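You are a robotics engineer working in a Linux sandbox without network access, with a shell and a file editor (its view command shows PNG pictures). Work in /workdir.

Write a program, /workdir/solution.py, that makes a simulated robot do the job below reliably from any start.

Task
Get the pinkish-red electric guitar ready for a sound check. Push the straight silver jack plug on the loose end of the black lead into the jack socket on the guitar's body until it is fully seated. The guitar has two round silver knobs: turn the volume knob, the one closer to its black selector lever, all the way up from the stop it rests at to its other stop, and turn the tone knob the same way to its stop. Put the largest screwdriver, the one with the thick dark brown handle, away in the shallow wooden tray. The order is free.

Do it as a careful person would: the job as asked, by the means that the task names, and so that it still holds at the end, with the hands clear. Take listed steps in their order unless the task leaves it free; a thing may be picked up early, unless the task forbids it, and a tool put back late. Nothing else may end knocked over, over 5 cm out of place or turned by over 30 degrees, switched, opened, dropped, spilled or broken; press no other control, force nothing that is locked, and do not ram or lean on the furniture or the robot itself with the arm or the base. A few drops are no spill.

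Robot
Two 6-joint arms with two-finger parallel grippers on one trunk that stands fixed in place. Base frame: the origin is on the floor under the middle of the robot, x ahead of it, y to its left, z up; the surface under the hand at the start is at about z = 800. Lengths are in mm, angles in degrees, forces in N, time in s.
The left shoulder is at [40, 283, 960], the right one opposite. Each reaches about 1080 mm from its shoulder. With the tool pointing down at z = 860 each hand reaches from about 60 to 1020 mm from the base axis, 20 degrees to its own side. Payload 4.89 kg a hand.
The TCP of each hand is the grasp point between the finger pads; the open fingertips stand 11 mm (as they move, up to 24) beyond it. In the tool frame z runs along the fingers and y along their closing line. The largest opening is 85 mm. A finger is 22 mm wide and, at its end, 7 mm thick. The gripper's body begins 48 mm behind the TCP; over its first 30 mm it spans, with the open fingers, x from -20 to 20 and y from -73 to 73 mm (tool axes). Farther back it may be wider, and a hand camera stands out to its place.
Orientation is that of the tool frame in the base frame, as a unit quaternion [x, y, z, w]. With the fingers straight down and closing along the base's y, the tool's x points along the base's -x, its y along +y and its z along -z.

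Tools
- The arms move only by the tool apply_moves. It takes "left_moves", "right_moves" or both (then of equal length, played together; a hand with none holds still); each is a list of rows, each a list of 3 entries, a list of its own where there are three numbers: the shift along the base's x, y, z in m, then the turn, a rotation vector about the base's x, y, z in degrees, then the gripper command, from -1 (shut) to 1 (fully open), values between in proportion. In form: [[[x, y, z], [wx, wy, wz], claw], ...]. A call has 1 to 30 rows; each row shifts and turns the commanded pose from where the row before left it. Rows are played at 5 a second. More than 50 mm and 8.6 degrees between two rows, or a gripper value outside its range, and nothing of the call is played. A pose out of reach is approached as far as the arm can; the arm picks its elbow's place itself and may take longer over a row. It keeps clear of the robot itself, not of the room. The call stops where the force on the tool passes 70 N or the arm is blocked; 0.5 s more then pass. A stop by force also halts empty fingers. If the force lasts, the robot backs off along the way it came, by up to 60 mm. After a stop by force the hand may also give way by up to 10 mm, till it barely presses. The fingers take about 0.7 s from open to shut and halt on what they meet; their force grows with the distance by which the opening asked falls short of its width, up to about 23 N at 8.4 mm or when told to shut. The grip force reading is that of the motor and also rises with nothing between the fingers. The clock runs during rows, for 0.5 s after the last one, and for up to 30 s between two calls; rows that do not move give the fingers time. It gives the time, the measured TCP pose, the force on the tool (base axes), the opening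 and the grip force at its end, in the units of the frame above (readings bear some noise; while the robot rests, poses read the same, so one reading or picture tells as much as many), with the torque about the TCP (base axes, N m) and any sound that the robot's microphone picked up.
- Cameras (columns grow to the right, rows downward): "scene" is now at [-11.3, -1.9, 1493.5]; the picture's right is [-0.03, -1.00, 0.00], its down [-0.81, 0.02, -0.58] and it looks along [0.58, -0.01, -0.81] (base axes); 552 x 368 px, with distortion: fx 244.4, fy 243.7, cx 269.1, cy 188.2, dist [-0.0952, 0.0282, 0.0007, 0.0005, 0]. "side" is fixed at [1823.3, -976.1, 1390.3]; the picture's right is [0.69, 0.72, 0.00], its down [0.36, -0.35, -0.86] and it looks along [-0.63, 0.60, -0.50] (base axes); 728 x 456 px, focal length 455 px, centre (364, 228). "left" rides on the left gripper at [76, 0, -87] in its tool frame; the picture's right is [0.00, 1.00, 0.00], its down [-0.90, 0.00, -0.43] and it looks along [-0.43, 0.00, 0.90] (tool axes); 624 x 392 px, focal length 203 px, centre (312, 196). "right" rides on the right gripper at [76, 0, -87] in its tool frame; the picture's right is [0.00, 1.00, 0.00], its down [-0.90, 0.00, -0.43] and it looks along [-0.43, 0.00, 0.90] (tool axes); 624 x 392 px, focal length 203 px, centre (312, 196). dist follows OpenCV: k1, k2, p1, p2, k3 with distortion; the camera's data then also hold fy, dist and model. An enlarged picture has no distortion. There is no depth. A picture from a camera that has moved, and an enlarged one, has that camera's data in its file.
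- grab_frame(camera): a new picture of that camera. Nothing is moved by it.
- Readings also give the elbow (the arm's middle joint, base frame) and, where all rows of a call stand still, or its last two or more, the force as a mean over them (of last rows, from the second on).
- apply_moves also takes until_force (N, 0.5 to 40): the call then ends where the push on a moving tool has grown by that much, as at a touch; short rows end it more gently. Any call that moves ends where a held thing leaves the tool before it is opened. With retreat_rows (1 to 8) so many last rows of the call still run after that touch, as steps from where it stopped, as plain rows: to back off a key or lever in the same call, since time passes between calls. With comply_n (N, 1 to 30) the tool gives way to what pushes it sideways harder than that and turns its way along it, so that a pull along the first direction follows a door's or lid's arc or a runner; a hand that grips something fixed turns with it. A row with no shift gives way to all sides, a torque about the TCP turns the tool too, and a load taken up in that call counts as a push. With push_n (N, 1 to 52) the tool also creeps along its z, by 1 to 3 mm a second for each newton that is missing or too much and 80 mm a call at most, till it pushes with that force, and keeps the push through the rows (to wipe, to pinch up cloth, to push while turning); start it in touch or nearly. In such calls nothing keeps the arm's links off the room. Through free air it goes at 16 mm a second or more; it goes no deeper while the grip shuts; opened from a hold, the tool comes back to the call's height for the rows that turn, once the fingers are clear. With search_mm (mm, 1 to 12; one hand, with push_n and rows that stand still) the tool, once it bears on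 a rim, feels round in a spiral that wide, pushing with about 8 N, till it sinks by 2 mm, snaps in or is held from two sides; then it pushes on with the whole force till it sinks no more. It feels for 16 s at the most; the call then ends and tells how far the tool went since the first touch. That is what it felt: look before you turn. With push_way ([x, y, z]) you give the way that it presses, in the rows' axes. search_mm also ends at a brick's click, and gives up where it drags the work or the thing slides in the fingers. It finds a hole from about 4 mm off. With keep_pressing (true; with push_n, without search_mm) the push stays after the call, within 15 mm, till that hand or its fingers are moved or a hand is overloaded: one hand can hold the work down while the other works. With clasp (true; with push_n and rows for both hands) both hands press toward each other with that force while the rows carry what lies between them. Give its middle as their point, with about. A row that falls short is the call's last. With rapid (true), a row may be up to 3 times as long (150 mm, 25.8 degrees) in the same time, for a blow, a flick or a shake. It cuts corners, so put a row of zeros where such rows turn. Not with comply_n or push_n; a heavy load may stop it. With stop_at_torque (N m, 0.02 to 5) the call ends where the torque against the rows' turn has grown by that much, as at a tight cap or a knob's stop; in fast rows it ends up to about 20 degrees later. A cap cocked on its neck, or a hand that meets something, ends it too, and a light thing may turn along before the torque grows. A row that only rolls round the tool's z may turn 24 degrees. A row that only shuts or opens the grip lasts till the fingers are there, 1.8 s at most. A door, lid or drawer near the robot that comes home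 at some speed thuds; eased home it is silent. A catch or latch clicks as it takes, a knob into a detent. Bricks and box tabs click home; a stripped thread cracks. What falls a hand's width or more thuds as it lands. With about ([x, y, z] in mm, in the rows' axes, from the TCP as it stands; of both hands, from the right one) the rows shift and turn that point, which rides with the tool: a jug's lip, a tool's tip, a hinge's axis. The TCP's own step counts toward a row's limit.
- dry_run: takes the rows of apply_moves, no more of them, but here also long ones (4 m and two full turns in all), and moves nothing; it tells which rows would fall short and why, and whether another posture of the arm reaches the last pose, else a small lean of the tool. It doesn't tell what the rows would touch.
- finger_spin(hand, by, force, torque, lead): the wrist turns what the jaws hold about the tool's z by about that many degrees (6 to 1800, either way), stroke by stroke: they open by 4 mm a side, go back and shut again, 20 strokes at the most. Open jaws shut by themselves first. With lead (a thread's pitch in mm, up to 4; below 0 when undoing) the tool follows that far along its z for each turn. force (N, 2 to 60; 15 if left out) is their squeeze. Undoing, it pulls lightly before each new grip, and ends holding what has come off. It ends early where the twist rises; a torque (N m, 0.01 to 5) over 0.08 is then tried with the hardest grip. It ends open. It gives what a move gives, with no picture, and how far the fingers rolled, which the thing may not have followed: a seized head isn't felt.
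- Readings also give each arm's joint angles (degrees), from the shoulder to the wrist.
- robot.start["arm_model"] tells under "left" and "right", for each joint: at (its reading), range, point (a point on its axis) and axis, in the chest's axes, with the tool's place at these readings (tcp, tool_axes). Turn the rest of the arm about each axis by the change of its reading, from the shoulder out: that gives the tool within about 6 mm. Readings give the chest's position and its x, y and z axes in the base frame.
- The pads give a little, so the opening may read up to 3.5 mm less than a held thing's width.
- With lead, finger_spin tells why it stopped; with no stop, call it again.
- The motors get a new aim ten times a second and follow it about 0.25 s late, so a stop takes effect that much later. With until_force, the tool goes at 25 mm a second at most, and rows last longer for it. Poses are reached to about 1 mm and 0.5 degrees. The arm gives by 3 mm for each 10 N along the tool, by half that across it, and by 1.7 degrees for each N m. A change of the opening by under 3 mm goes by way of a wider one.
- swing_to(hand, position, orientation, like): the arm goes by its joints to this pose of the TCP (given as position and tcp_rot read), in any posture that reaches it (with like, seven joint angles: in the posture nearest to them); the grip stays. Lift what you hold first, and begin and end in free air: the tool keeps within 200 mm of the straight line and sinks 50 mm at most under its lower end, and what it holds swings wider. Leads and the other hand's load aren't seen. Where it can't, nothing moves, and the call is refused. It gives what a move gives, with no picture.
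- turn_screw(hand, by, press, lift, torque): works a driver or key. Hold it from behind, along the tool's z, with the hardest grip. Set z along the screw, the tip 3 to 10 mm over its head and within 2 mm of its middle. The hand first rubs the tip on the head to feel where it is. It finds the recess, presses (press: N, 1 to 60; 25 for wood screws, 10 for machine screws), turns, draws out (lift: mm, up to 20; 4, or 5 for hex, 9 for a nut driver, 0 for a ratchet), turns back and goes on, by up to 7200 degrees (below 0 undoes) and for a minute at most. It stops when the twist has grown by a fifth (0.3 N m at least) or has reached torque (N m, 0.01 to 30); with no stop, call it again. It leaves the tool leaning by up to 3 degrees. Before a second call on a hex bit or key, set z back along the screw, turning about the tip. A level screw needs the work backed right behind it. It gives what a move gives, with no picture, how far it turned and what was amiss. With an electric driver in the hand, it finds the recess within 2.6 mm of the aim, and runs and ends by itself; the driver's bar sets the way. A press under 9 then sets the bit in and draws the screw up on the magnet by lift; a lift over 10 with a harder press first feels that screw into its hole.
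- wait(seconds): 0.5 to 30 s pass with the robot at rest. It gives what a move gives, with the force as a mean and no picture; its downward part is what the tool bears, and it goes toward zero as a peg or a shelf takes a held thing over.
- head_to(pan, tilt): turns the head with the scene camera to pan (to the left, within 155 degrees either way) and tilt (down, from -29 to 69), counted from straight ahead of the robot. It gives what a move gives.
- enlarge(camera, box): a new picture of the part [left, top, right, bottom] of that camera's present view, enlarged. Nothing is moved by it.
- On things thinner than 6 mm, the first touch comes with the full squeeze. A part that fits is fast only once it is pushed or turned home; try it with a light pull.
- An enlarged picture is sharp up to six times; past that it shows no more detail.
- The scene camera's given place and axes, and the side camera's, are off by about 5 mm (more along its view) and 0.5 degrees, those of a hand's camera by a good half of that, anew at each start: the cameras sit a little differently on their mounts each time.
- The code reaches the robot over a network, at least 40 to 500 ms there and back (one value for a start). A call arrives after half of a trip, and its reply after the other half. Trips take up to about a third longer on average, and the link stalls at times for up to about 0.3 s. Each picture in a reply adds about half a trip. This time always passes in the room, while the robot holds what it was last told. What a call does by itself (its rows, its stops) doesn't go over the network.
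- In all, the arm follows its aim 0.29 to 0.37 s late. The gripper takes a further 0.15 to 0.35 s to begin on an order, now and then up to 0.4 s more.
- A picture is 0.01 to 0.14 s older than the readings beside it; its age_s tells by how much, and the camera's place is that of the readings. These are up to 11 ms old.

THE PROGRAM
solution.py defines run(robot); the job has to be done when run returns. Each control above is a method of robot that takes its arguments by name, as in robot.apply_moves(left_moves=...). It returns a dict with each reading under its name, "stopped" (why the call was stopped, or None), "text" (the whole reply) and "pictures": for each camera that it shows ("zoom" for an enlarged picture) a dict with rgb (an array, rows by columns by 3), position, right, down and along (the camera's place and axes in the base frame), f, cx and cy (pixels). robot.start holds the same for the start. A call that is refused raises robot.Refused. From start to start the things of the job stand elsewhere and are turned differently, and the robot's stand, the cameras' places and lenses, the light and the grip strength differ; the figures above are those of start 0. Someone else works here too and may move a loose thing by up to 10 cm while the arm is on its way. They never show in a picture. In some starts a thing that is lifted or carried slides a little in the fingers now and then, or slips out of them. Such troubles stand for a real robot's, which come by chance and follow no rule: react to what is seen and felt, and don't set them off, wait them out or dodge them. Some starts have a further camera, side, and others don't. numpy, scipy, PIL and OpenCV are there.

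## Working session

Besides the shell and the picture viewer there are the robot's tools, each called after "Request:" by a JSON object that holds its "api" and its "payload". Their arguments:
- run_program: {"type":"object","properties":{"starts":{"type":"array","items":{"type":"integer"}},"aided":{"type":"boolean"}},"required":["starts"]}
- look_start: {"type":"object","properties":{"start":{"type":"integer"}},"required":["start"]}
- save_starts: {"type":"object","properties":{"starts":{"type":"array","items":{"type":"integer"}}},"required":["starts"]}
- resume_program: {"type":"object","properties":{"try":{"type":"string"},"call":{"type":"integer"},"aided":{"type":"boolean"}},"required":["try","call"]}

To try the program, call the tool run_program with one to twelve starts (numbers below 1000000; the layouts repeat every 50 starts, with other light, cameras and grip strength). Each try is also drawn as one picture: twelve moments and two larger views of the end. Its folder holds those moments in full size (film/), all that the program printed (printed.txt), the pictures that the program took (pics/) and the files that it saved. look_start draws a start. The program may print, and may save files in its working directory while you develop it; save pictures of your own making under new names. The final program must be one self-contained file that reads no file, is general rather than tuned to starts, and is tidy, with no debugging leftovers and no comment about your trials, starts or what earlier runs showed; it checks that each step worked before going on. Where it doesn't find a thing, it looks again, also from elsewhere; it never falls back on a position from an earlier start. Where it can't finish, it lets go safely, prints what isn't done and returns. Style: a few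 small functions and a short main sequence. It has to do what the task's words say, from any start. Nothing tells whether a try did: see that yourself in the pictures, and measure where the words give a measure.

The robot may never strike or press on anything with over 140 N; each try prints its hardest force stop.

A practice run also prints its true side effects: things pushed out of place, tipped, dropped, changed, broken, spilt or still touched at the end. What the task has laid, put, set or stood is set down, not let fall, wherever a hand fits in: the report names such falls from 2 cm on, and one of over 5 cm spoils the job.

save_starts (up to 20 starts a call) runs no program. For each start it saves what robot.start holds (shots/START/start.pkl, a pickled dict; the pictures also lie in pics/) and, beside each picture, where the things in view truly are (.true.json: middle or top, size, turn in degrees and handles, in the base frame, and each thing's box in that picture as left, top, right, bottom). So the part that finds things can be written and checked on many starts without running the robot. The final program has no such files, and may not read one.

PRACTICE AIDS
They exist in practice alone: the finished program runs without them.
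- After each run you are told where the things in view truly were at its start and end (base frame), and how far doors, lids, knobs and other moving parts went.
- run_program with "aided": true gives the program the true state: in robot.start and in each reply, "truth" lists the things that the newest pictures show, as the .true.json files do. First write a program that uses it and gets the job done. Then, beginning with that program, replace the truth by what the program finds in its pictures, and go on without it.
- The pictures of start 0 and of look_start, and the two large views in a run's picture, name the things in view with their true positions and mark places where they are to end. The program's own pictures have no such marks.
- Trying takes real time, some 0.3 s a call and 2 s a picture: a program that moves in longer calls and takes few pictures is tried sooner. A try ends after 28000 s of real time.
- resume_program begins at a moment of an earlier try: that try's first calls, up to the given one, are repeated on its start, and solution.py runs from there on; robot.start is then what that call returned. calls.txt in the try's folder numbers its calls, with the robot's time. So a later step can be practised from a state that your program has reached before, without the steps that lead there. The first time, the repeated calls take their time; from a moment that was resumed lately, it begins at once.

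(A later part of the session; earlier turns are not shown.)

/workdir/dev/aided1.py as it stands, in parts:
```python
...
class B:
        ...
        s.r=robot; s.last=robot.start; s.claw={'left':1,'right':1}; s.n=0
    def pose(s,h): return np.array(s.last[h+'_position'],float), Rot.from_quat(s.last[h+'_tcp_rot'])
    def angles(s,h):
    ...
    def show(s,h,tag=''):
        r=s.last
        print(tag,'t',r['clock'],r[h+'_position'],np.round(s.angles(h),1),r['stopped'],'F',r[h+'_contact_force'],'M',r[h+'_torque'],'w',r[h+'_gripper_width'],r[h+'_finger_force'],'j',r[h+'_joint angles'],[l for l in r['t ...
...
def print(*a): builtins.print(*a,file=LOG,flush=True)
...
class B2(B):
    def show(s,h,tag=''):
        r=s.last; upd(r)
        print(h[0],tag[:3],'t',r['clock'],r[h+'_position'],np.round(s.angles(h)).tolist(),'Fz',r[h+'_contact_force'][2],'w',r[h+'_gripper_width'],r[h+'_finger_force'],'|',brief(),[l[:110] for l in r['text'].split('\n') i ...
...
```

View /workdir/dev/m.png

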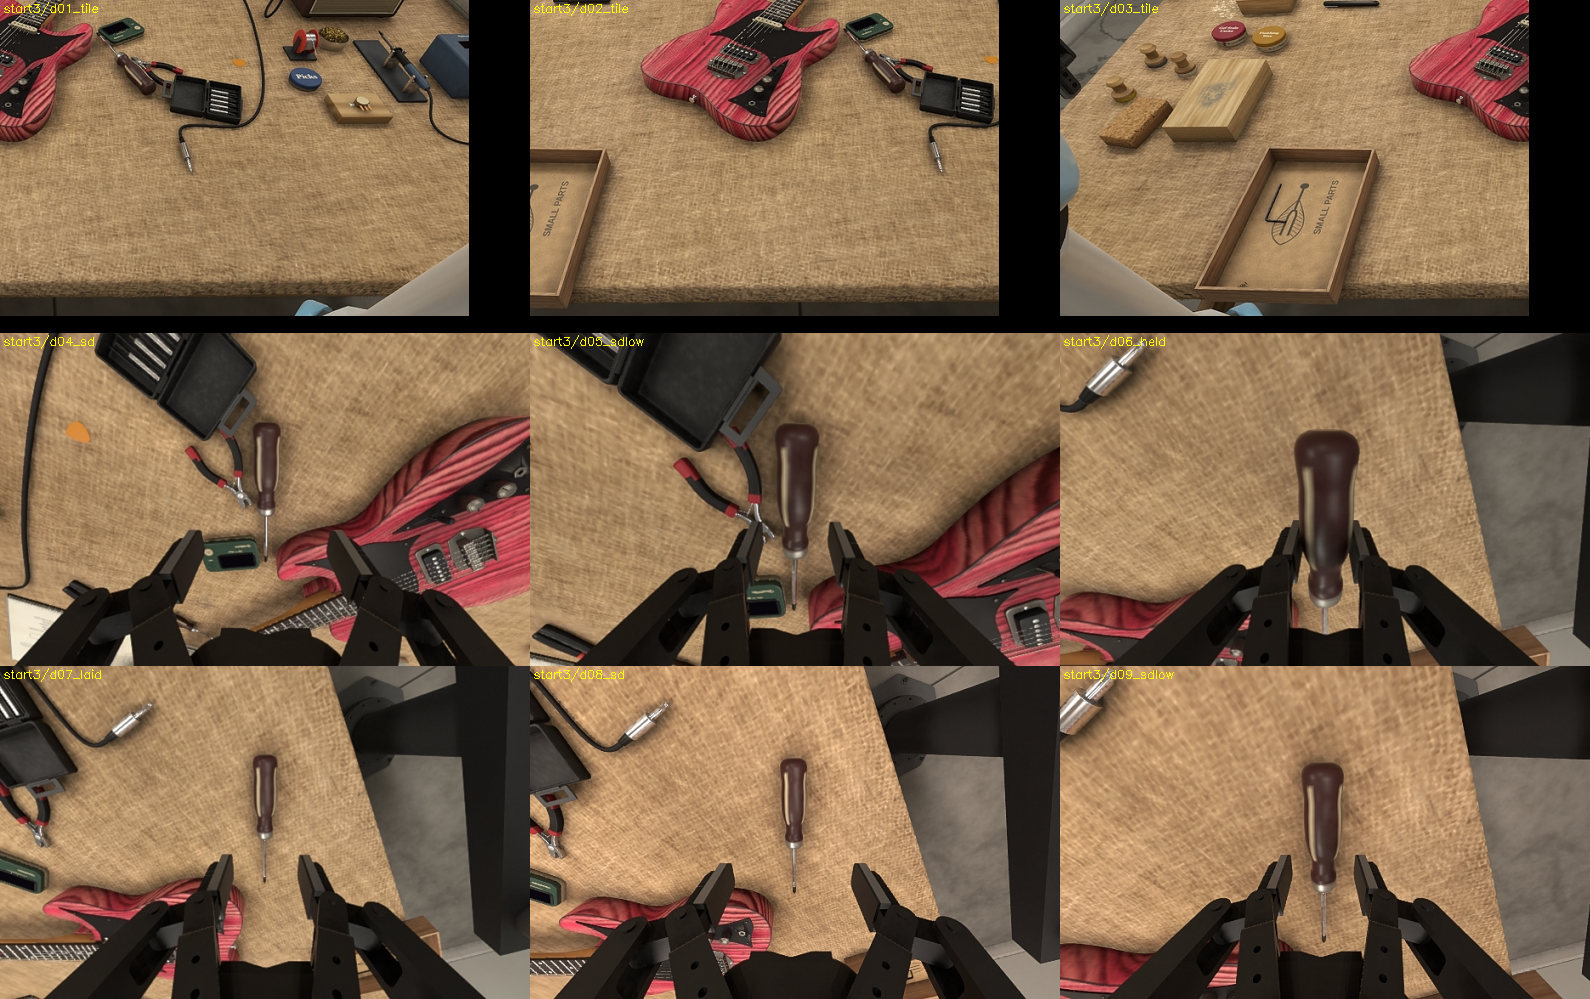

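View /workdir/dev/m2.png

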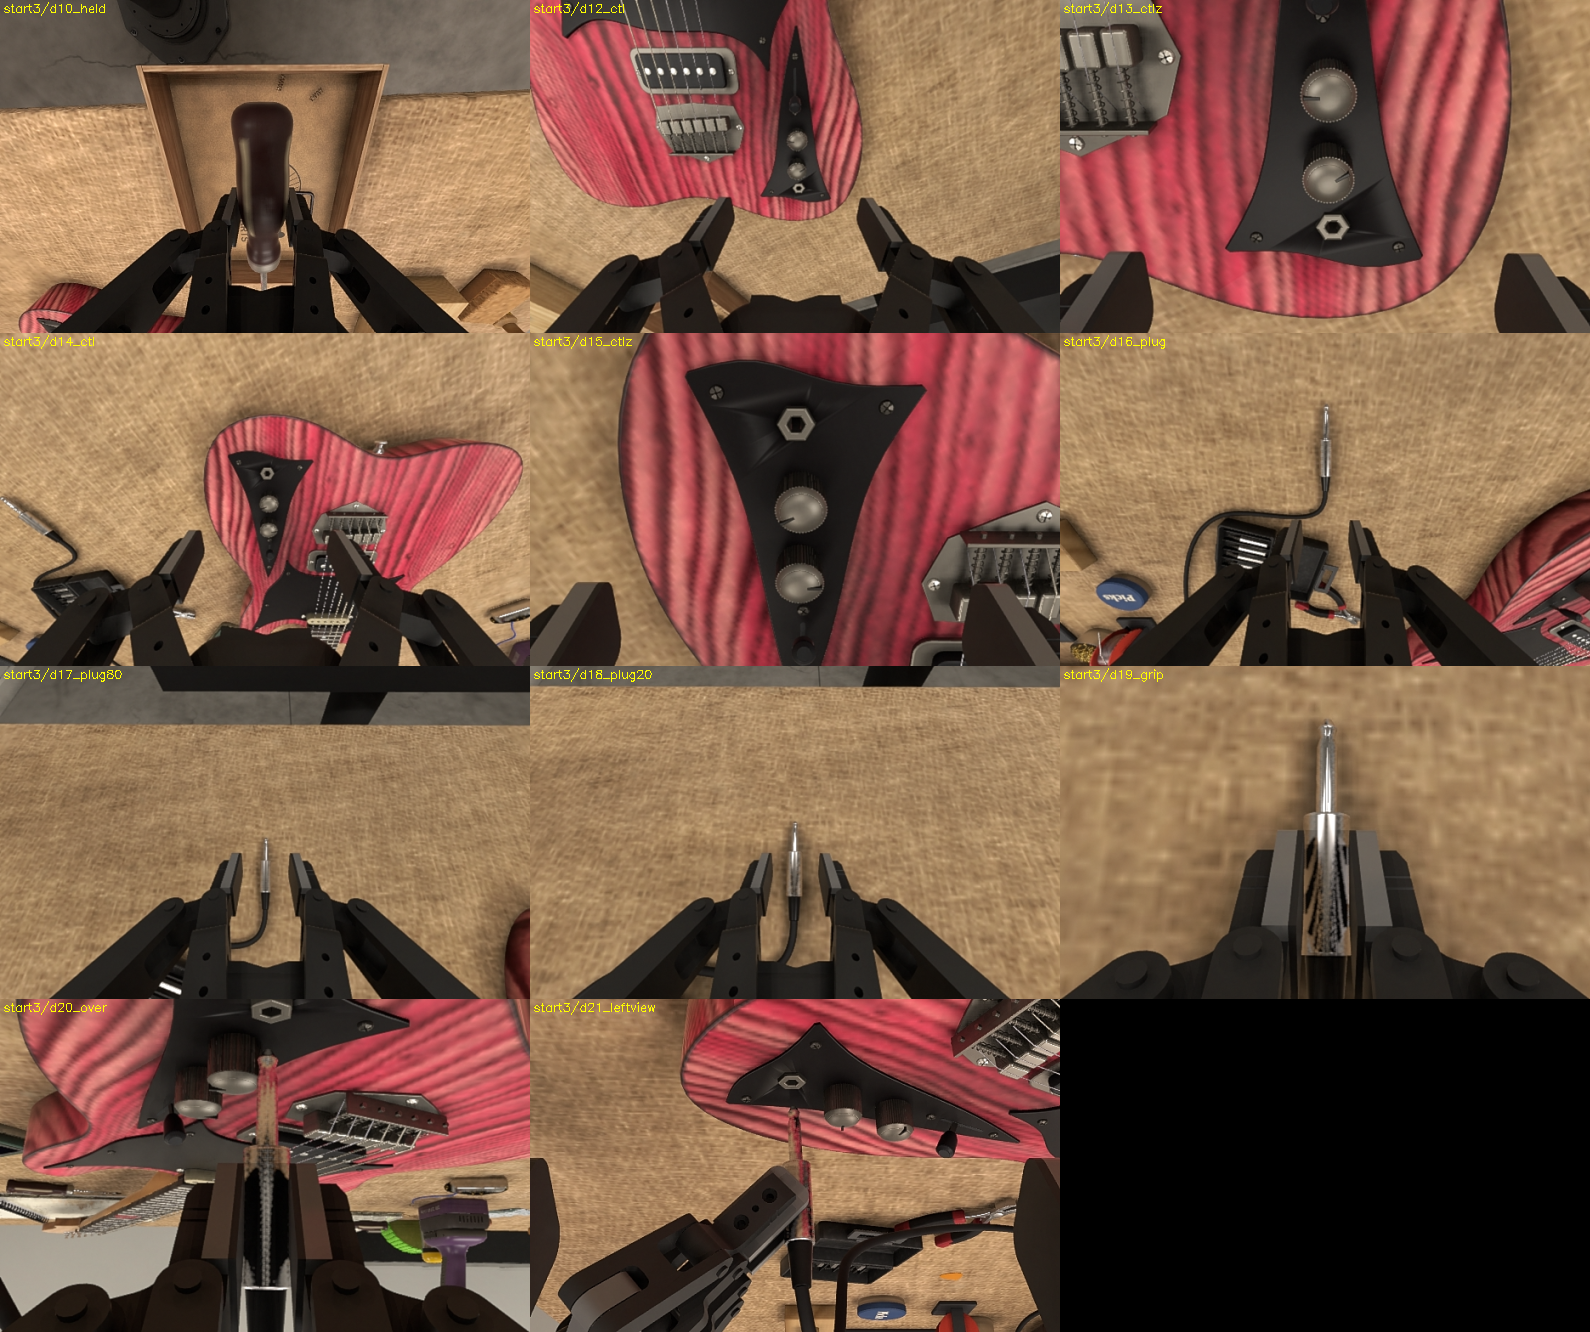

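```bash
cd /workdir; cat > dev/ds.py <<'E'
import glob,pickle,numpy as np,cv2
def load(tag,runs='runs/010_start*'):
    out=[]
    for f in sorted(glob.glob(f'{runs}/d*_{tag}.pkl')):
        p,S=pickle.load(open(f,'rb')); out.append((f.split('/',1)[1][4:-4],p,S))
    return out
def proj(pic,P):
    d=np.asarray(P,float)-pic['position']; z=d@pic['along']
    return np.stack([pic['cx']+pic['f']*(d@pic['right'])/z, pic['cy']+pic['f']*(d@pic['down'])/z],-1)
def top(pic,c,yaw,size,res,img=None):
    a=np.radians(yaw); u=np.array([np.cos(a),np.sin(a),0]); v=np.array([np.sin(a),-np.cos(a),0])
    X,Y=np.meshgrid(np.arange(-size[0]/2,size[0]/2,res),np.arange(-size[1]/2,size[1]/2,res))
    P=np.asarray(c,float)+X[...,None]*u+Y[...,None]*v; uv=proj(pic,P).astype(np.float32)
    return cv2.remap(pic['rgb'] if img is None else img,uv[...,0],uv[...,1],cv2.INTER_LINEAR)
def mont(ims,cols,out,labels=None):
    H=max(i.shape[0] for i in ims); W=max(i.shape[1] for i in ims); rows=(len(ims)+cols-1)//cols; M=np.zeros((rows*H,cols*W,3),np.uint8)
    for k,i in enumerate(ims):
        if i.ndim==2: i=np.repeat(i[...,None],3,2)
        if i.dtype!=np.uint8: i=np.clip(i*255,0,255).astype(np.uint8)
        i=i.copy()
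        if labels: cv2.putText(i,labels[k],(2,10),0,0.35,(255,255,0),1)
        M[k//cols*H:k//cols*H+i.shape[0],k%cols*W:k%cols*W+i.shape[1]]=i
    cv2.imwrite(out,M[...,::-1])
E
cat > dev/t1.py <<'E'
import sys; sys.path.insert(0,'dev')
from ds import *
ims=[];lab=[]
for n,p,S in load('sd')[:12]:
    t=S['large screwdriver']; ims.append(top(p,t['centre'],t['yaw'],(260,70),0.5)); lab.append(n)
for n,p,S in load('plug'):
    t=S['straight jack plug']; ims.append(top(p,t['centre'],t['yaw']+270,(130,35),0.25)); lab.append(n)
for n,p,S in load('tile')[::3][:6]:
    t=S['large screwdriver']; ims.append(top(p,t['centre'],t['yaw'],(260,70),0.5)); lab.append(n)
for n,p,S in load('tile')[::3][:6]:
    t=S['straight jack plug']; ims.append(top(p,t['centre'],t['yaw']+270,(130,35),0.25)); lab.append(n)
mont(ims,3,'dev/m.png',lab)
n,p,S=load('ctlz')[0]; print({k:v for k,v in p.items() if k!='rgb'}); print(load('ctl')[0][1]['along'])
for k in S:
    if any(w in k for w in('knob','plug','lever','socket','tray','large')): print(k,S[k])
E
python3 dev/t1.py
```

```text
{'position': array([ 838.4, -120.1, 1017.6]), 'right': array([-0.499 , -0.8666,  0.0013]), 'down': array([-0.7812,  0.4506,  0.4321]), 'along': array([-0.375 ,  0.2146, -0.9018]), 'f': 568.2, 'cx': 306.4, 'cy': 201.6, 'age_s': 0.042}
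[-0.3758  0.2136 -0.9017]
straight jack plug {'name': 'straight jack plug', 'centre': [652.0, -400.0, 806.0], 'size': [13.0, 13.0, 84.0], 'yaw': -90.0, 'tilt': 90, 'foot_top_z': [800.0, 813.0]}
guitar volume knob {'name': 'guitar volume knob', 'centre': [798.0, -99.0, 853.0], 'handles': [[798.0, -99.0, 855.0]], 'moves': 'turns', 'axis': [0.0, 0.0, -1.0], 'pivot': [798.0, -99.0, 845.0], 'now': 0.0, 'shut_open': [0.0, 300.0]}
guitar tone knob {'name': 'guitar tone knob', 'centre': [770.0, -83.0, 853.0], 'handles': [[770.0, -83.0, 855.0]], 'moves': 'turns', 'axis': [0.0, 0.0, -1.0], 'pivot': [770.0, -83.0, 845.0], 'now': 150.0, 'shut_open': [0.0, 300.0]}
large screwdriver {'name': 'large screwdriver', 'centre': [514.0, 374.0, 821.0], 'size': [225.0, 34.0, 34.0], 'yaw': -87.0, 'tilt': 13, 'foot_top_z': [800.0, 841.0]}
parts tray {'name': 'parts tray', 'centre': [516.0, 373.0, 820.0], 'size': [190.0, 270.0, 40.0], 'yaw': 2.0, 'tilt': 0, 'foot_top_z': [800.0, 840.0]}
large cross-head bit {'name': 'large cross-head bit', 'centre': [805.0, -511.0, 807.0], 'size': [50.0, 7.0, 6.0], 'yaw': -107.0, 'tilt': 0, 'foot_top_z': [804.0, 810.0]}
```

View /workdir/dev/m.png

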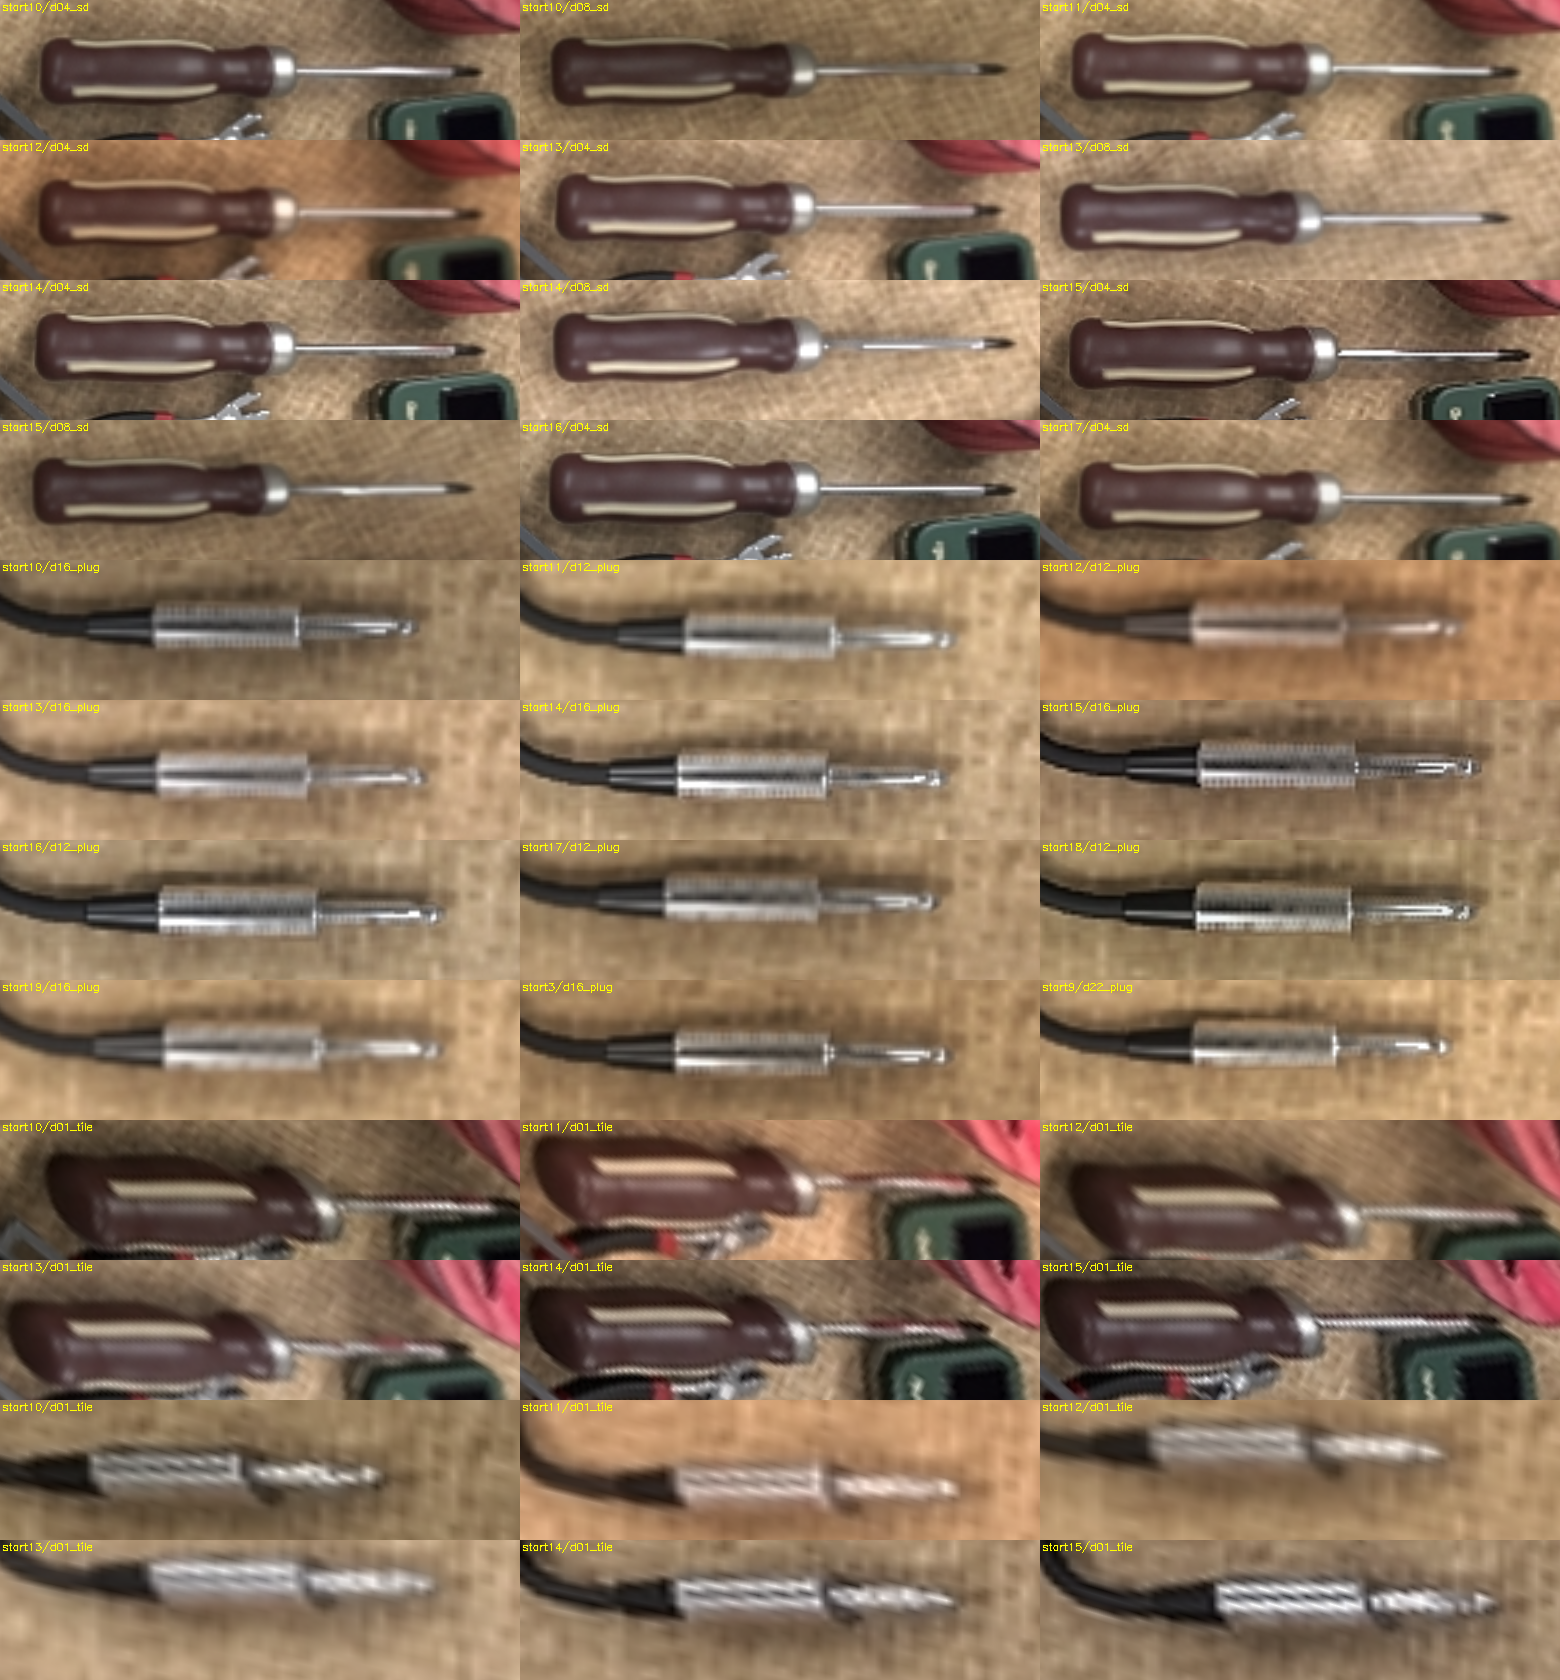

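```bash
cd /workdir; cat > dev/t2.py <<'E'
import sys; sys.path.insert(0,'dev')
from ds import *
def chroma(rgb):
    L=np.log(cv2.GaussianBlur(rgb.astype(np.float32),(0,0),1.5)+4); return L[...,0]-L[...,1],L[...,1]-L[...,2],L.mean(2)
for st in (3,10,11,12,13,15,16,18):
    s=f'{st:2d} '
    for f in sorted(glob.glob(f'runs/010_start{st}/d*.pkl')):
        p,S=pickle.load(open(f,'rb')); tag=f.split('_')[-1][:-4]
        if tag in('over','leftview','plug80','plug20','sdlow'): continue
        a,b,l=chroma(p['rgb']); m=(l>np.log(70))&(b>0.1)&(a<0.55)
        s+=f"{tag[:4]}({np.median(a[m])*100:.0f},{np.median(b[m])*100:.0f},{np.exp(np.median(l[m])):.0f}) "
    print(s)
ims=[];lab=[]
for n,p,S in load('ctlz')[:20]:
    t=np.array(S['guitar tone knob']['centre'])+[0,0,7]; ims.append(top(p,t,-30,(130,70),0.333)); lab.append(n)
for n,p,S in load('tile')[1::3][:8]:
    t=np.array(S['guitar tone knob']['centre'])+[0,0,7]; ims.append(top(p,t,-30,(130,70),0.333)); lab.append(n)
mont(ims,4,'dev/m.png',lab)
ims=[];lab=[]
for (n,p,S),(n2,p2,S2) in zip(load('tile')[2::3],load('tile')[1::3]):
    t=S['parts tray']; c=np.array(t['centre'])+[0,0,20]; ims.append(top(p if c[1]>200 else p2,c,t['yaw']+90,(380,300),1.25)); lab.append(n)
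for n,p,S in load('held'):
    t=S['parts tray']; c=np.array(t['centre'])+[0,0,20]
    if np.hypot(*(c-p['position'])[:2])<160: ims.append(top(p,c,t['yaw']+90,(380,300),1.25)); lab.append(n)
mont(ims,5,'dev/m2.png',lab)
E
python3 dev/t2.py
```

```text
 3 tile(20,33,131) tile(20,32,136) tile(20,32,136) sd(21,32,136) held(21,31,131) laid(21,31,142) sd(24,31,149) held(23,31,132) laid(23,30,137) ctl(21,31,137) ctlz(21,32,131) ctl(21,31,148) ctlz(21,32,123) plug(21,32,136) grip(22,33,127) 
10 tile(17,28,127) tile(17,27,134) tile(17,27,137) sd(16,25,141) held(16,24,129) laid(16,24,142) sd(18,30,123) held(18,29,127) laid(18,29,138) ctl(16,25,130) ctlz(16,26,136) ctl(16,24,142) ctlz(17,26,138) plug(16,25,125) grip(17,26,129) 
11 tile(26,28,164) tile(26,28,174) tile(26,27,176) sd(17,26,160) held(17,25,167) laid(16,25,173) ctl(16,25,166) ctlz(17,26,178) ctl(16,25,170) ctlz(17,26,177) plug(16,26,167) grip(17,27,151) 
12 tile(20,29,142) tile(20,28,153) tile(19,28,155) sd(28,34,136) held(29,33,116) laid(28,32,130) ctl(28,34,138) ctlz(28,34,129) ctl(28,34,147) ctlz(28,34,129) plug(28,35,138) grip(29,36,125) 
13 tile(16,21,158) tile(16,21,167) tile(16,21,167) sd(18,23,162) held(18,23,156) laid(18,23,164) sd(16,20,167) held(16,20,176) laid(16,19,188) ctl(18,23,168) ctlz(18,24,166) ctl(18,22,171) ctlz(19,24,160) plug(18,23,160) grip(18,25,157) 
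15 tile(16,22,138) tile(16,20,147) tile(16,20,151) sd(19,25,142) held(18,24,132) laid(18,24,154) sd(16,26,130) held(16,25,131) laid(16,25,148) ctl(18,25,142) ctlz(19,26,144) ctl(19,24,139) ctlz(19,26,133) plug(19,25,136) grip(20,26,128) 
16 tile(10,20,151) tile(10,19,166) tile(10,18,172) sd(14,22,149) held(15,22,143) laid(15,21,163) ctl(14,21,147) ctlz(15,23,148) ctl(14,21,174) ctlz(15,23,158) plug(14,22,150) grip(14,23,135) 
18 tile(21,30,160) tile(21,29,173) tile(21,28,182) sd(16,29,145) held(16,28,145) laid(15,27,164) ctl(15,28,158) ctlz(16,29,151) ctl(15,28,163) ctlz(16,29,138) plug(15,29,140) grip(16,30,151) 
```

View /workdir/dev/m.png

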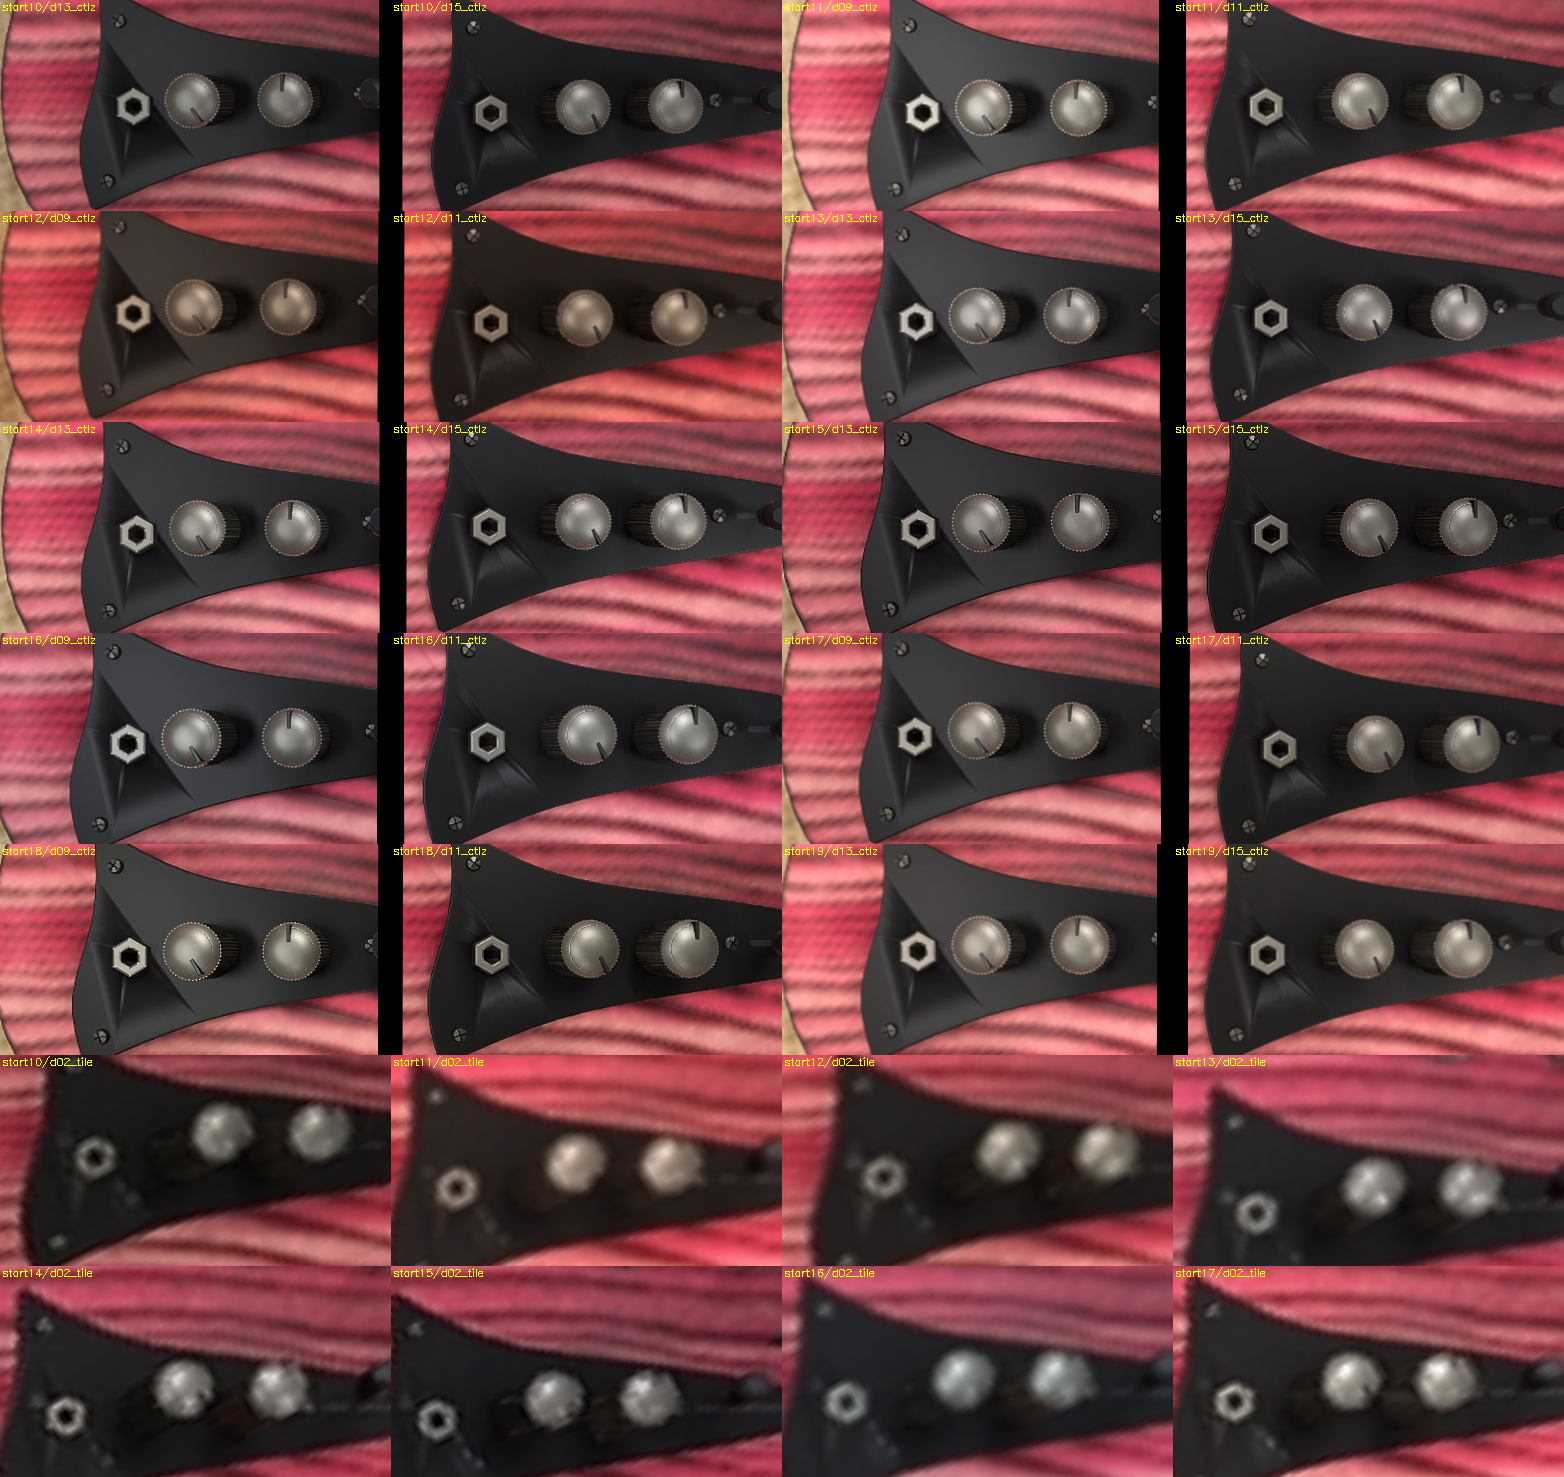

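View /workdir/dev/m2.png

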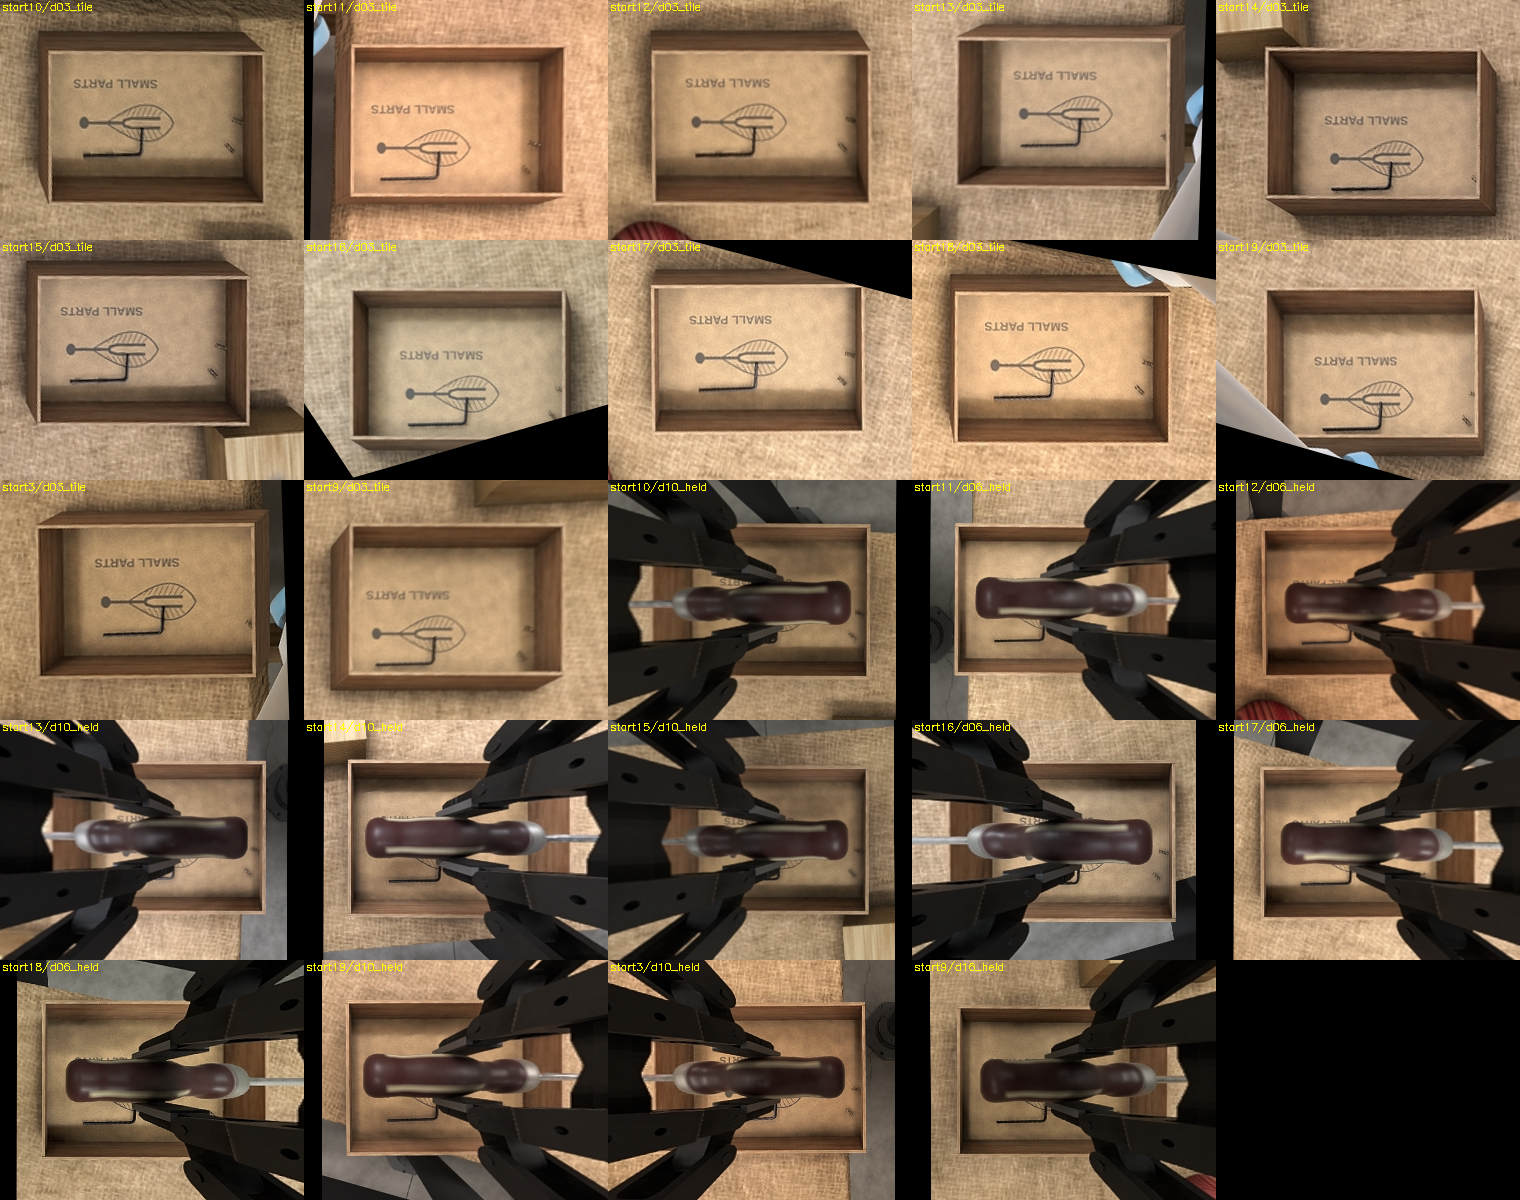

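```bash
cd /workdir; cat > dev/t3.py <<'E'
import sys; sys.path.insert(0,'dev')
from ds import *
def rel(p):
    L=np.log(cv2.GaussianBlur(p['rgb'].astype(np.float32),(0,0),0.8)+4); C=np.dstack([L[...,0]-L[...,1],L[...,1]-L[...,2],L.mean(2)])
    m=(C[...,2]>np.log(70))&(C[...,1]>0.1)&(C[...,0]<0.55); return C-np.median(C[m],0)
def samp(p,C,c,yaw,pts):
    a=np.radians(yaw); R=np.array([[np.cos(a),-np.sin(a),0],[np.sin(a),np.cos(a),0],[0,0,1]])
    uv=np.round(proj(p,np.array(c)+np.array(pts)@R.T)).astype(int); H,W=C.shape[:2]
    ok=(uv[:,0]>=0)&(uv[:,0]<W)&(uv[:,1]>=0)&(uv[:,1]<H); return C[uv[ok,1],uv[ok,0]]
def rep(name,V):
    V=np.concatenate(V); print(f'{name:16s}',' | '.join(' '.join(f'{x:5.2f}' for x in np.percentile(V[:,k],[5,25,50,75,95])) for k in range(3)))
G=lambda xs,ys,z=0:[(x,y,z) for x in xs for y in ys]
for tag,sl in(('sd',slice(None)),('tile',slice(0,None,3))):
    rep('handle '+tag,[samp(p,rel(p),S['large screwdriver']['centre'],S['large screwdriver']['yaw'],G(range(-100,-5,3),range(-5,6,2))) for n,p,S in load(tag)[sl]])
rep('shadow sd',[samp(p,rel(p),S['large screwdriver']['centre'],S['large screwdriver']['yaw'],G(range(-100,-5,3),[21,23])) for n,p,S in load('sd')])
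rep('barrel',[samp(p,rel(p),S['straight jack plug']['centre'],180,G(range(-20,8),range(-4,5))) for n,p,S in load('plug')])
rep('boot',[samp(p,rel(p),S['straight jack plug']['centre'],180,G(range(-40,-30),range(-1,2))) for n,p,S in load('plug')])
rep('bench',[samp(p,rel(p),S['straight jack plug']['centre'],180,G(range(-20,40),range(15,60))) for n,p,S in load('plug')])
rep('plugshadow',[samp(p,rel(p),S['straight jack plug']['centre'],180,G(range(-20,8),[-10,10])) for n,p,S in load('plug')])
K='guitar tone knob'
rep('dome',[samp(p,rel(p),S[K]['centre'],-30,G(range(-4,5),range(-4,5),7)) for n,p,S in load('ctlz')])
rep('plate',[samp(p,rel(p),S[K]['centre'],-30,G(range(-30,10),[-15,15],-6)) for n,p,S in load('ctlz')])
rep('pink',[samp(p,rel(p),S[K]['centre'],-30,G(range(0,60),range(-45,-30),-6)) for n,p,S in load('ctlz')])
T='parts tray'
rep('wall held',[samp(p,rel(p),S[T]['centre'],S[T]['yaw']+90,G([x for x in range(-120,121,4) if (x*np.cos(np.radians(S[T]['yaw']+90))*(p['down'][0])+x*np.sin(np.radians(S[T]['yaw']+90))*(p['down'][1]))<-30],[-93,93],2)) for n,p,S in load('held') if np.hypot(*(np.array(S[T]['centre'])-p['position'])[:2])<160])
rep('wall tile',[samp(p,rel(p),S[T]['centre'],S[T]['yaw']+90,G(range(-120,121,4),[-93,93],2)+G([-133,133],range(-80,81,4),2)) for n,p,S in load('tile')[2::3]])
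rep('floor tile',[samp(p,rel(p),S[T]['centre'],S[T]['yaw']+90,G(range(-100,101,4),range(-60,61,4),-16)) for n,p,S in load('tile')[2::3]])
E
python3 dev/t3.py
```

```text
handle sd        -0.04  0.02  0.07  0.11  0.18 | -0.26 -0.24 -0.23 -0.22 -0.15 | -0.90 -0.75 -0.66 -0.53 -0.25
handle tile      -0.07 -0.02  0.04  0.13  0.26 | -0.26 -0.23 -0.20 -0.11 -0.01 | -1.34 -0.80 -0.56 -0.32  0.02
shadow sd        -0.01  0.01  0.02  0.02  0.04 | -0.03 -0.01  0.00  0.01  0.03 | -0.39 -0.28 -0.21 -0.12 -0.01
barrel           -0.16 -0.14 -0.13 -0.11 -0.04 | -0.26 -0.23 -0.22 -0.19 -0.11 | -0.61 -0.34 -0.13  0.03  0.24
boot             -0.18 -0.17 -0.16 -0.15 -0.10 | -0.28 -0.27 -0.25 -0.24 -0.19 | -1.13 -0.82 -0.69 -0.57 -0.41
bench            -0.01 -0.00  0.00  0.01  0.02 | -0.01  0.01  0.02  0.03  0.04 | -0.13 -0.06 -0.02  0.03  0.09
plugshadow       -0.00  0.01  0.02  0.03  0.05 | -0.00  0.01  0.02  0.03  0.05 | -0.67 -0.46 -0.29 -0.21 -0.13
dome             -0.15 -0.14 -0.14 -0.13 -0.12 | -0.22 -0.20 -0.20 -0.19 -0.18 | -0.55 -0.25 -0.10  0.03  0.19
plate            -0.17 -0.16 -0.14 -0.12 -0.09 | -0.31 -0.29 -0.28 -0.27 -0.26 | -1.60 -1.44 -1.25 -0.88 -0.73
pink              0.29  0.39  0.51  0.61  0.71 | -0.40 -0.37 -0.33 -0.29 -0.25 | -0.61 -0.39 -0.13  0.03  0.16
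wall held         0.12  0.14  0.16  0.19  0.23 |  0.03  0.07  0.10  0.13  0.20 | -1.30 -1.09 -0.83 -0.60 -0.39
wall tile         0.00  0.08  0.14  0.16  0.20 | -0.03  0.03  0.08  0.10  0.14 | -1.08 -0.91 -0.79 -0.60  0.02
floor tile       -0.02 -0.01  0.00  0.01  0.01 | -0.05 -0.01  0.00  0.01  0.02 | -0.22 -0.00  0.04  0.07  0.11
```

```bash
cd /workdir; cat > dev/vis.py <<'E'
from collections import namedtuple

import cv2
import numpy as np
from scipy.spatial.transform import Rotation

BENCH = 800.0

# A pose is [x, y, z, heading] in the base frame (mm, degrees).


def place(pose, points):
    """Base-frame places of a thing's own points, for one pose or an array of poses."""
    pose, points = np.asarray(pose, float)[..., None, :], np.atleast_2d(points)
    cos, sin = np.cos(np.radians(pose[..., 3])), np.sin(np.radians(pose[..., 3]))
    x, y, z = points.T
    return pose[..., :3] + np.stack([cos * x - sin * y, sin * x + cos * y, z + 0 * cos], -1)


def grid(xs, ys, z=0):
    return [(x, y, z) for x in xs for y in ys]


def ring(centre, radius, count=12):
    turn = np.linspace(0, 2 * np.pi, count, endpoint=False)
    return list(np.add(centre, radius * np.stack([np.cos(turn), np.sin(turn), 0 * turn], -1)))


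def frame(half_length, half_width, z):
    return (grid(np.linspace(-1, 1, 12) * (half_length - 10), (-half_width, half_width), z)
            + grid((-half_length, half_length), np.linspace(-1, 1, 9) * (half_width - 10), z))


# A shape lists (colour, weight, points): where a colour should (+) or should not (-) show.
Shape = namedtuple('Shape', 'name height step least parts')

SCREWDRIVER = Shape('the large screwdriver', BENCH + 17, 6, 0.5, [
    ('brown', 0.5, grid(range(-62, 44, 8), (-6, 0, 6))),
    ('brown', 0.4, grid((-65, -62, -59), (-13, 13)) + grid((22, 30, 38, 44), (-10, 10)) + grid((-68, 45), (-7, 0, 7))),
    ('brown', -0.3, grid((-65, -62, -59), (-19, 19)) + grid((22, 30, 38, 44), (-15, 15)) + grid((-73, 51), (-7, 0, 7))),
    ('brown', -0.5, grid(range(-70, 80, 15), (-28, 28)) + grid((-90, 65, 80), (-12, 12))),
    ('silver', 0.1, grid((51, 55), (-4, 0, 4)) + grid(range(65, 140, 6), (0,)))])

PLUG = Shape('the jack plug', BENCH + 6.5, 3, 0.5, [
    ('silver', 0.45, grid((-17.5, -12, -6, 0, 6, 12, 17), (-4, 0, 4))),
    ('silver', 0.25, grid(range(21, 49, 3), (-1.5, 1.5))),
    ('black', 0.3, grid((-33, -29, -25, -21), (-2.5, 0, 2.5))),
    ('silver', -0.3, grid((22, 28, 34, 40, 46), (-5.5, 5.5)) + grid((-21, 52.5), (-2, 0, 2))),
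    ('grey', -0.7, grid(range(-34, 20, 6), (-9.5, 9.5)) + grid(range(24, 62, 6), (-8, 8)) + grid((56, 62), (-3, 3)))])

TONE, VOLUME, SOCKET = (0, 0, 0), (32.2, 0, 0), (-28, -1.5, -11)
CONTROLS = Shape('the knobs and the socket', BENCH + 59, 3, 0.5, [
    ('silver', 0.6, [p for knob in (TONE, VOLUME) for p in ring(knob, 3, 4) + ring(knob, 8)]),
    ('silver', -0.6, ring(TONE, 11) + ring(VOLUME, 11) + ring(SOCKET, 8.5) + ring(SOCKET, 1.5, 4)),
    ('silver', 0.2, ring(SOCKET, 4.8)),
    ('pink', 0.2, grid(range(0, 70, 15), (-38, 38), -14))])

TRAY = Shape('the tray', BENCH, 8, 0.4, [
    ('wood', 1.0, frame(133, 93, 9) + frame(133, 93, 22) + frame(133, 93, 33)),
    ('wood', -0.5, frame(133, 93, -8) + frame(133, 93, 48)),
    ('wood', -0.5, grid(range(-80, 81, 40), (-40, 0, 40), 4))])


def ramp(value, zero, one):
    return np.clip((value - zero) / (one - zero), 0, 1)


def colours(rgb):
    """Soft colour maps, judged against the bench cloth so that cast and exposure drop out."""
    log = np.log(cv2.GaussianBlur(rgb.astype(np.float32), (0, 0), 0.8) + 4)
    tint = np.dstack([log[..., 0] - log[..., 1], log[..., 1] - log[..., 2], log.mean(2)])
    cloth = (tint[..., 0] < 0.5) & (tint[..., 1] > 0.1) & (tint[..., 2] > 4.25)
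    usual = np.median(tint[cloth], 0) if cloth.mean() > 0.03 else np.float32([0.18, 0.26, 5.0])
    red, yellow, light = np.moveaxis(tint - usual, 2, 0)
    cool, bright = ramp(yellow, -0.06, -0.18), ramp(light, -0.8, -0.2)
    grey = cool * ramp(red, -0.02, -0.10)
    return {'grey': grey, 'silver': grey * bright, 'black': grey * (1 - bright), 'light': light,
            'pink': cool * ramp(red, 0.2, 0.3),
            'brown': cool * ramp(red, -0.09, -0.02) * ramp(red, 0.32, 0.22) * ramp(light, -0.1, -0.35),
            'wood': ramp(red, 0.04, 0.12) * ramp(yellow, -0.08, 0) * ramp(light, -0.1, -0.4),
            'cloth': ramp(np.hypot(red, yellow), 0.12, 0.06)}


def project(picture, points):
    """Pixel columns and rows of base-frame points."""
    axes = np.array([picture['right'], picture['down'], picture['along']])
    x, y, depth = np.moveaxis((np.asarray(points) - picture['position']) @ axes.T, -1, 0)
    scale = picture['f'] / np.maximum(depth, 1)
    return picture['cx'] + scale * x, picture['cy'] + scale * y


class View:
    """A picture in which shapes can be sought. With opening, a hand's own fingers are masked."""

    def __init__(self, picture, opening=None):
        self.picture, self.maps = picture, colours(picture['rgb'])
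        rows, columns = np.indices(picture['rgb'].shape[:2])
        x, y = abs(columns - picture['cx']) / picture['f'], (rows - picture['cy']) / picture['f'] - 0.11
        seen = np.ones(x.shape, bool)
        if opening is not None:
            gap = 0.0037 * opening
            seen = (y < 0) | (x > gap + 0.2 + 1.5 * y) | ((x < gap) & (y < 0.6))
        self.maps = {name: np.float32(values * seen) for name, values in self.maps.items()}
        self.maps['seen'] = np.float32(seen)

    def mean(self, colour, points):
        """Mean of a colour over the last axis of points; thinned where most of them are hidden."""
        columns, rows = np.float32(project(self.picture, points))
        value, seen = (cv2.remap(self.maps[name], columns, rows, cv2.INTER_LINEAR).mean(-1) for name in (colour, 'seen'))
        return value / np.maximum(seen, 0.5)

    def score(self, shape, poses):
        return sum(weight * self.mean(colour, place(poses, points)) for colour, weight, points in shape.parts)

    def refine(self, shape, pose, spread):
        """Shrink a cloud of poses onto the best match; gives (score, pose)."""
        random = np.random.default_rng(0)
        cloud = pose + spread * random.standard_normal((300, 4))
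        for _ in range(20):
            best = cloud[np.argsort(-self.score(shape, cloud))[:40]]
            pose = best.mean(0)
            cloud = pose + 0.2 * random.standard_normal((300, 40)) @ (best - pose)
        return self.score(shape, [pose])[0], pose

    def search(self, shape, centre, reach, free_height=0):
        """Best distinct matches within reach of centre, as (score, pose), best first."""
        offsets = np.arange(-reach, reach + 1, shape.step)
        spots = np.add(grid(offsets, offsets), [centre[0], centre[1], shape.height])
        if shape is not TRAY:
            spots = spots[self.mean(shape.parts[0][0], spots.reshape(len(offsets), -1, 3)[..., None, :].reshape(-1, 1, 3)[:0]) > 0.3] if 0 else spots
        return spots
E
python3 - <<'E'
import cv2,numpy as np,time
m=np.random.rand(400,600).astype(np.float32)
for shape in [(30000,50),(40000,1),(10,40000)]:
    try:
        u=np.random.rand(*shape).astype(np.float32)*600; t=time.time(); cv2.remap(m,u,u,cv2.INTER_LINEAR); print(shape,time.time()-t)
    except Exception as e: print(shape,'ERR')
from scipy.ndimage import map_coordinates
u=np.random.rand(30000,50)*400; t=time.time(); map_coordinates(m,[u,u],order=1); print(time.time()-t)
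E
```

```text
(30000, 50) 0.04030132293701172
(40000, 1) ERR
(10, 40000) ERR
0.27963972091674805
```

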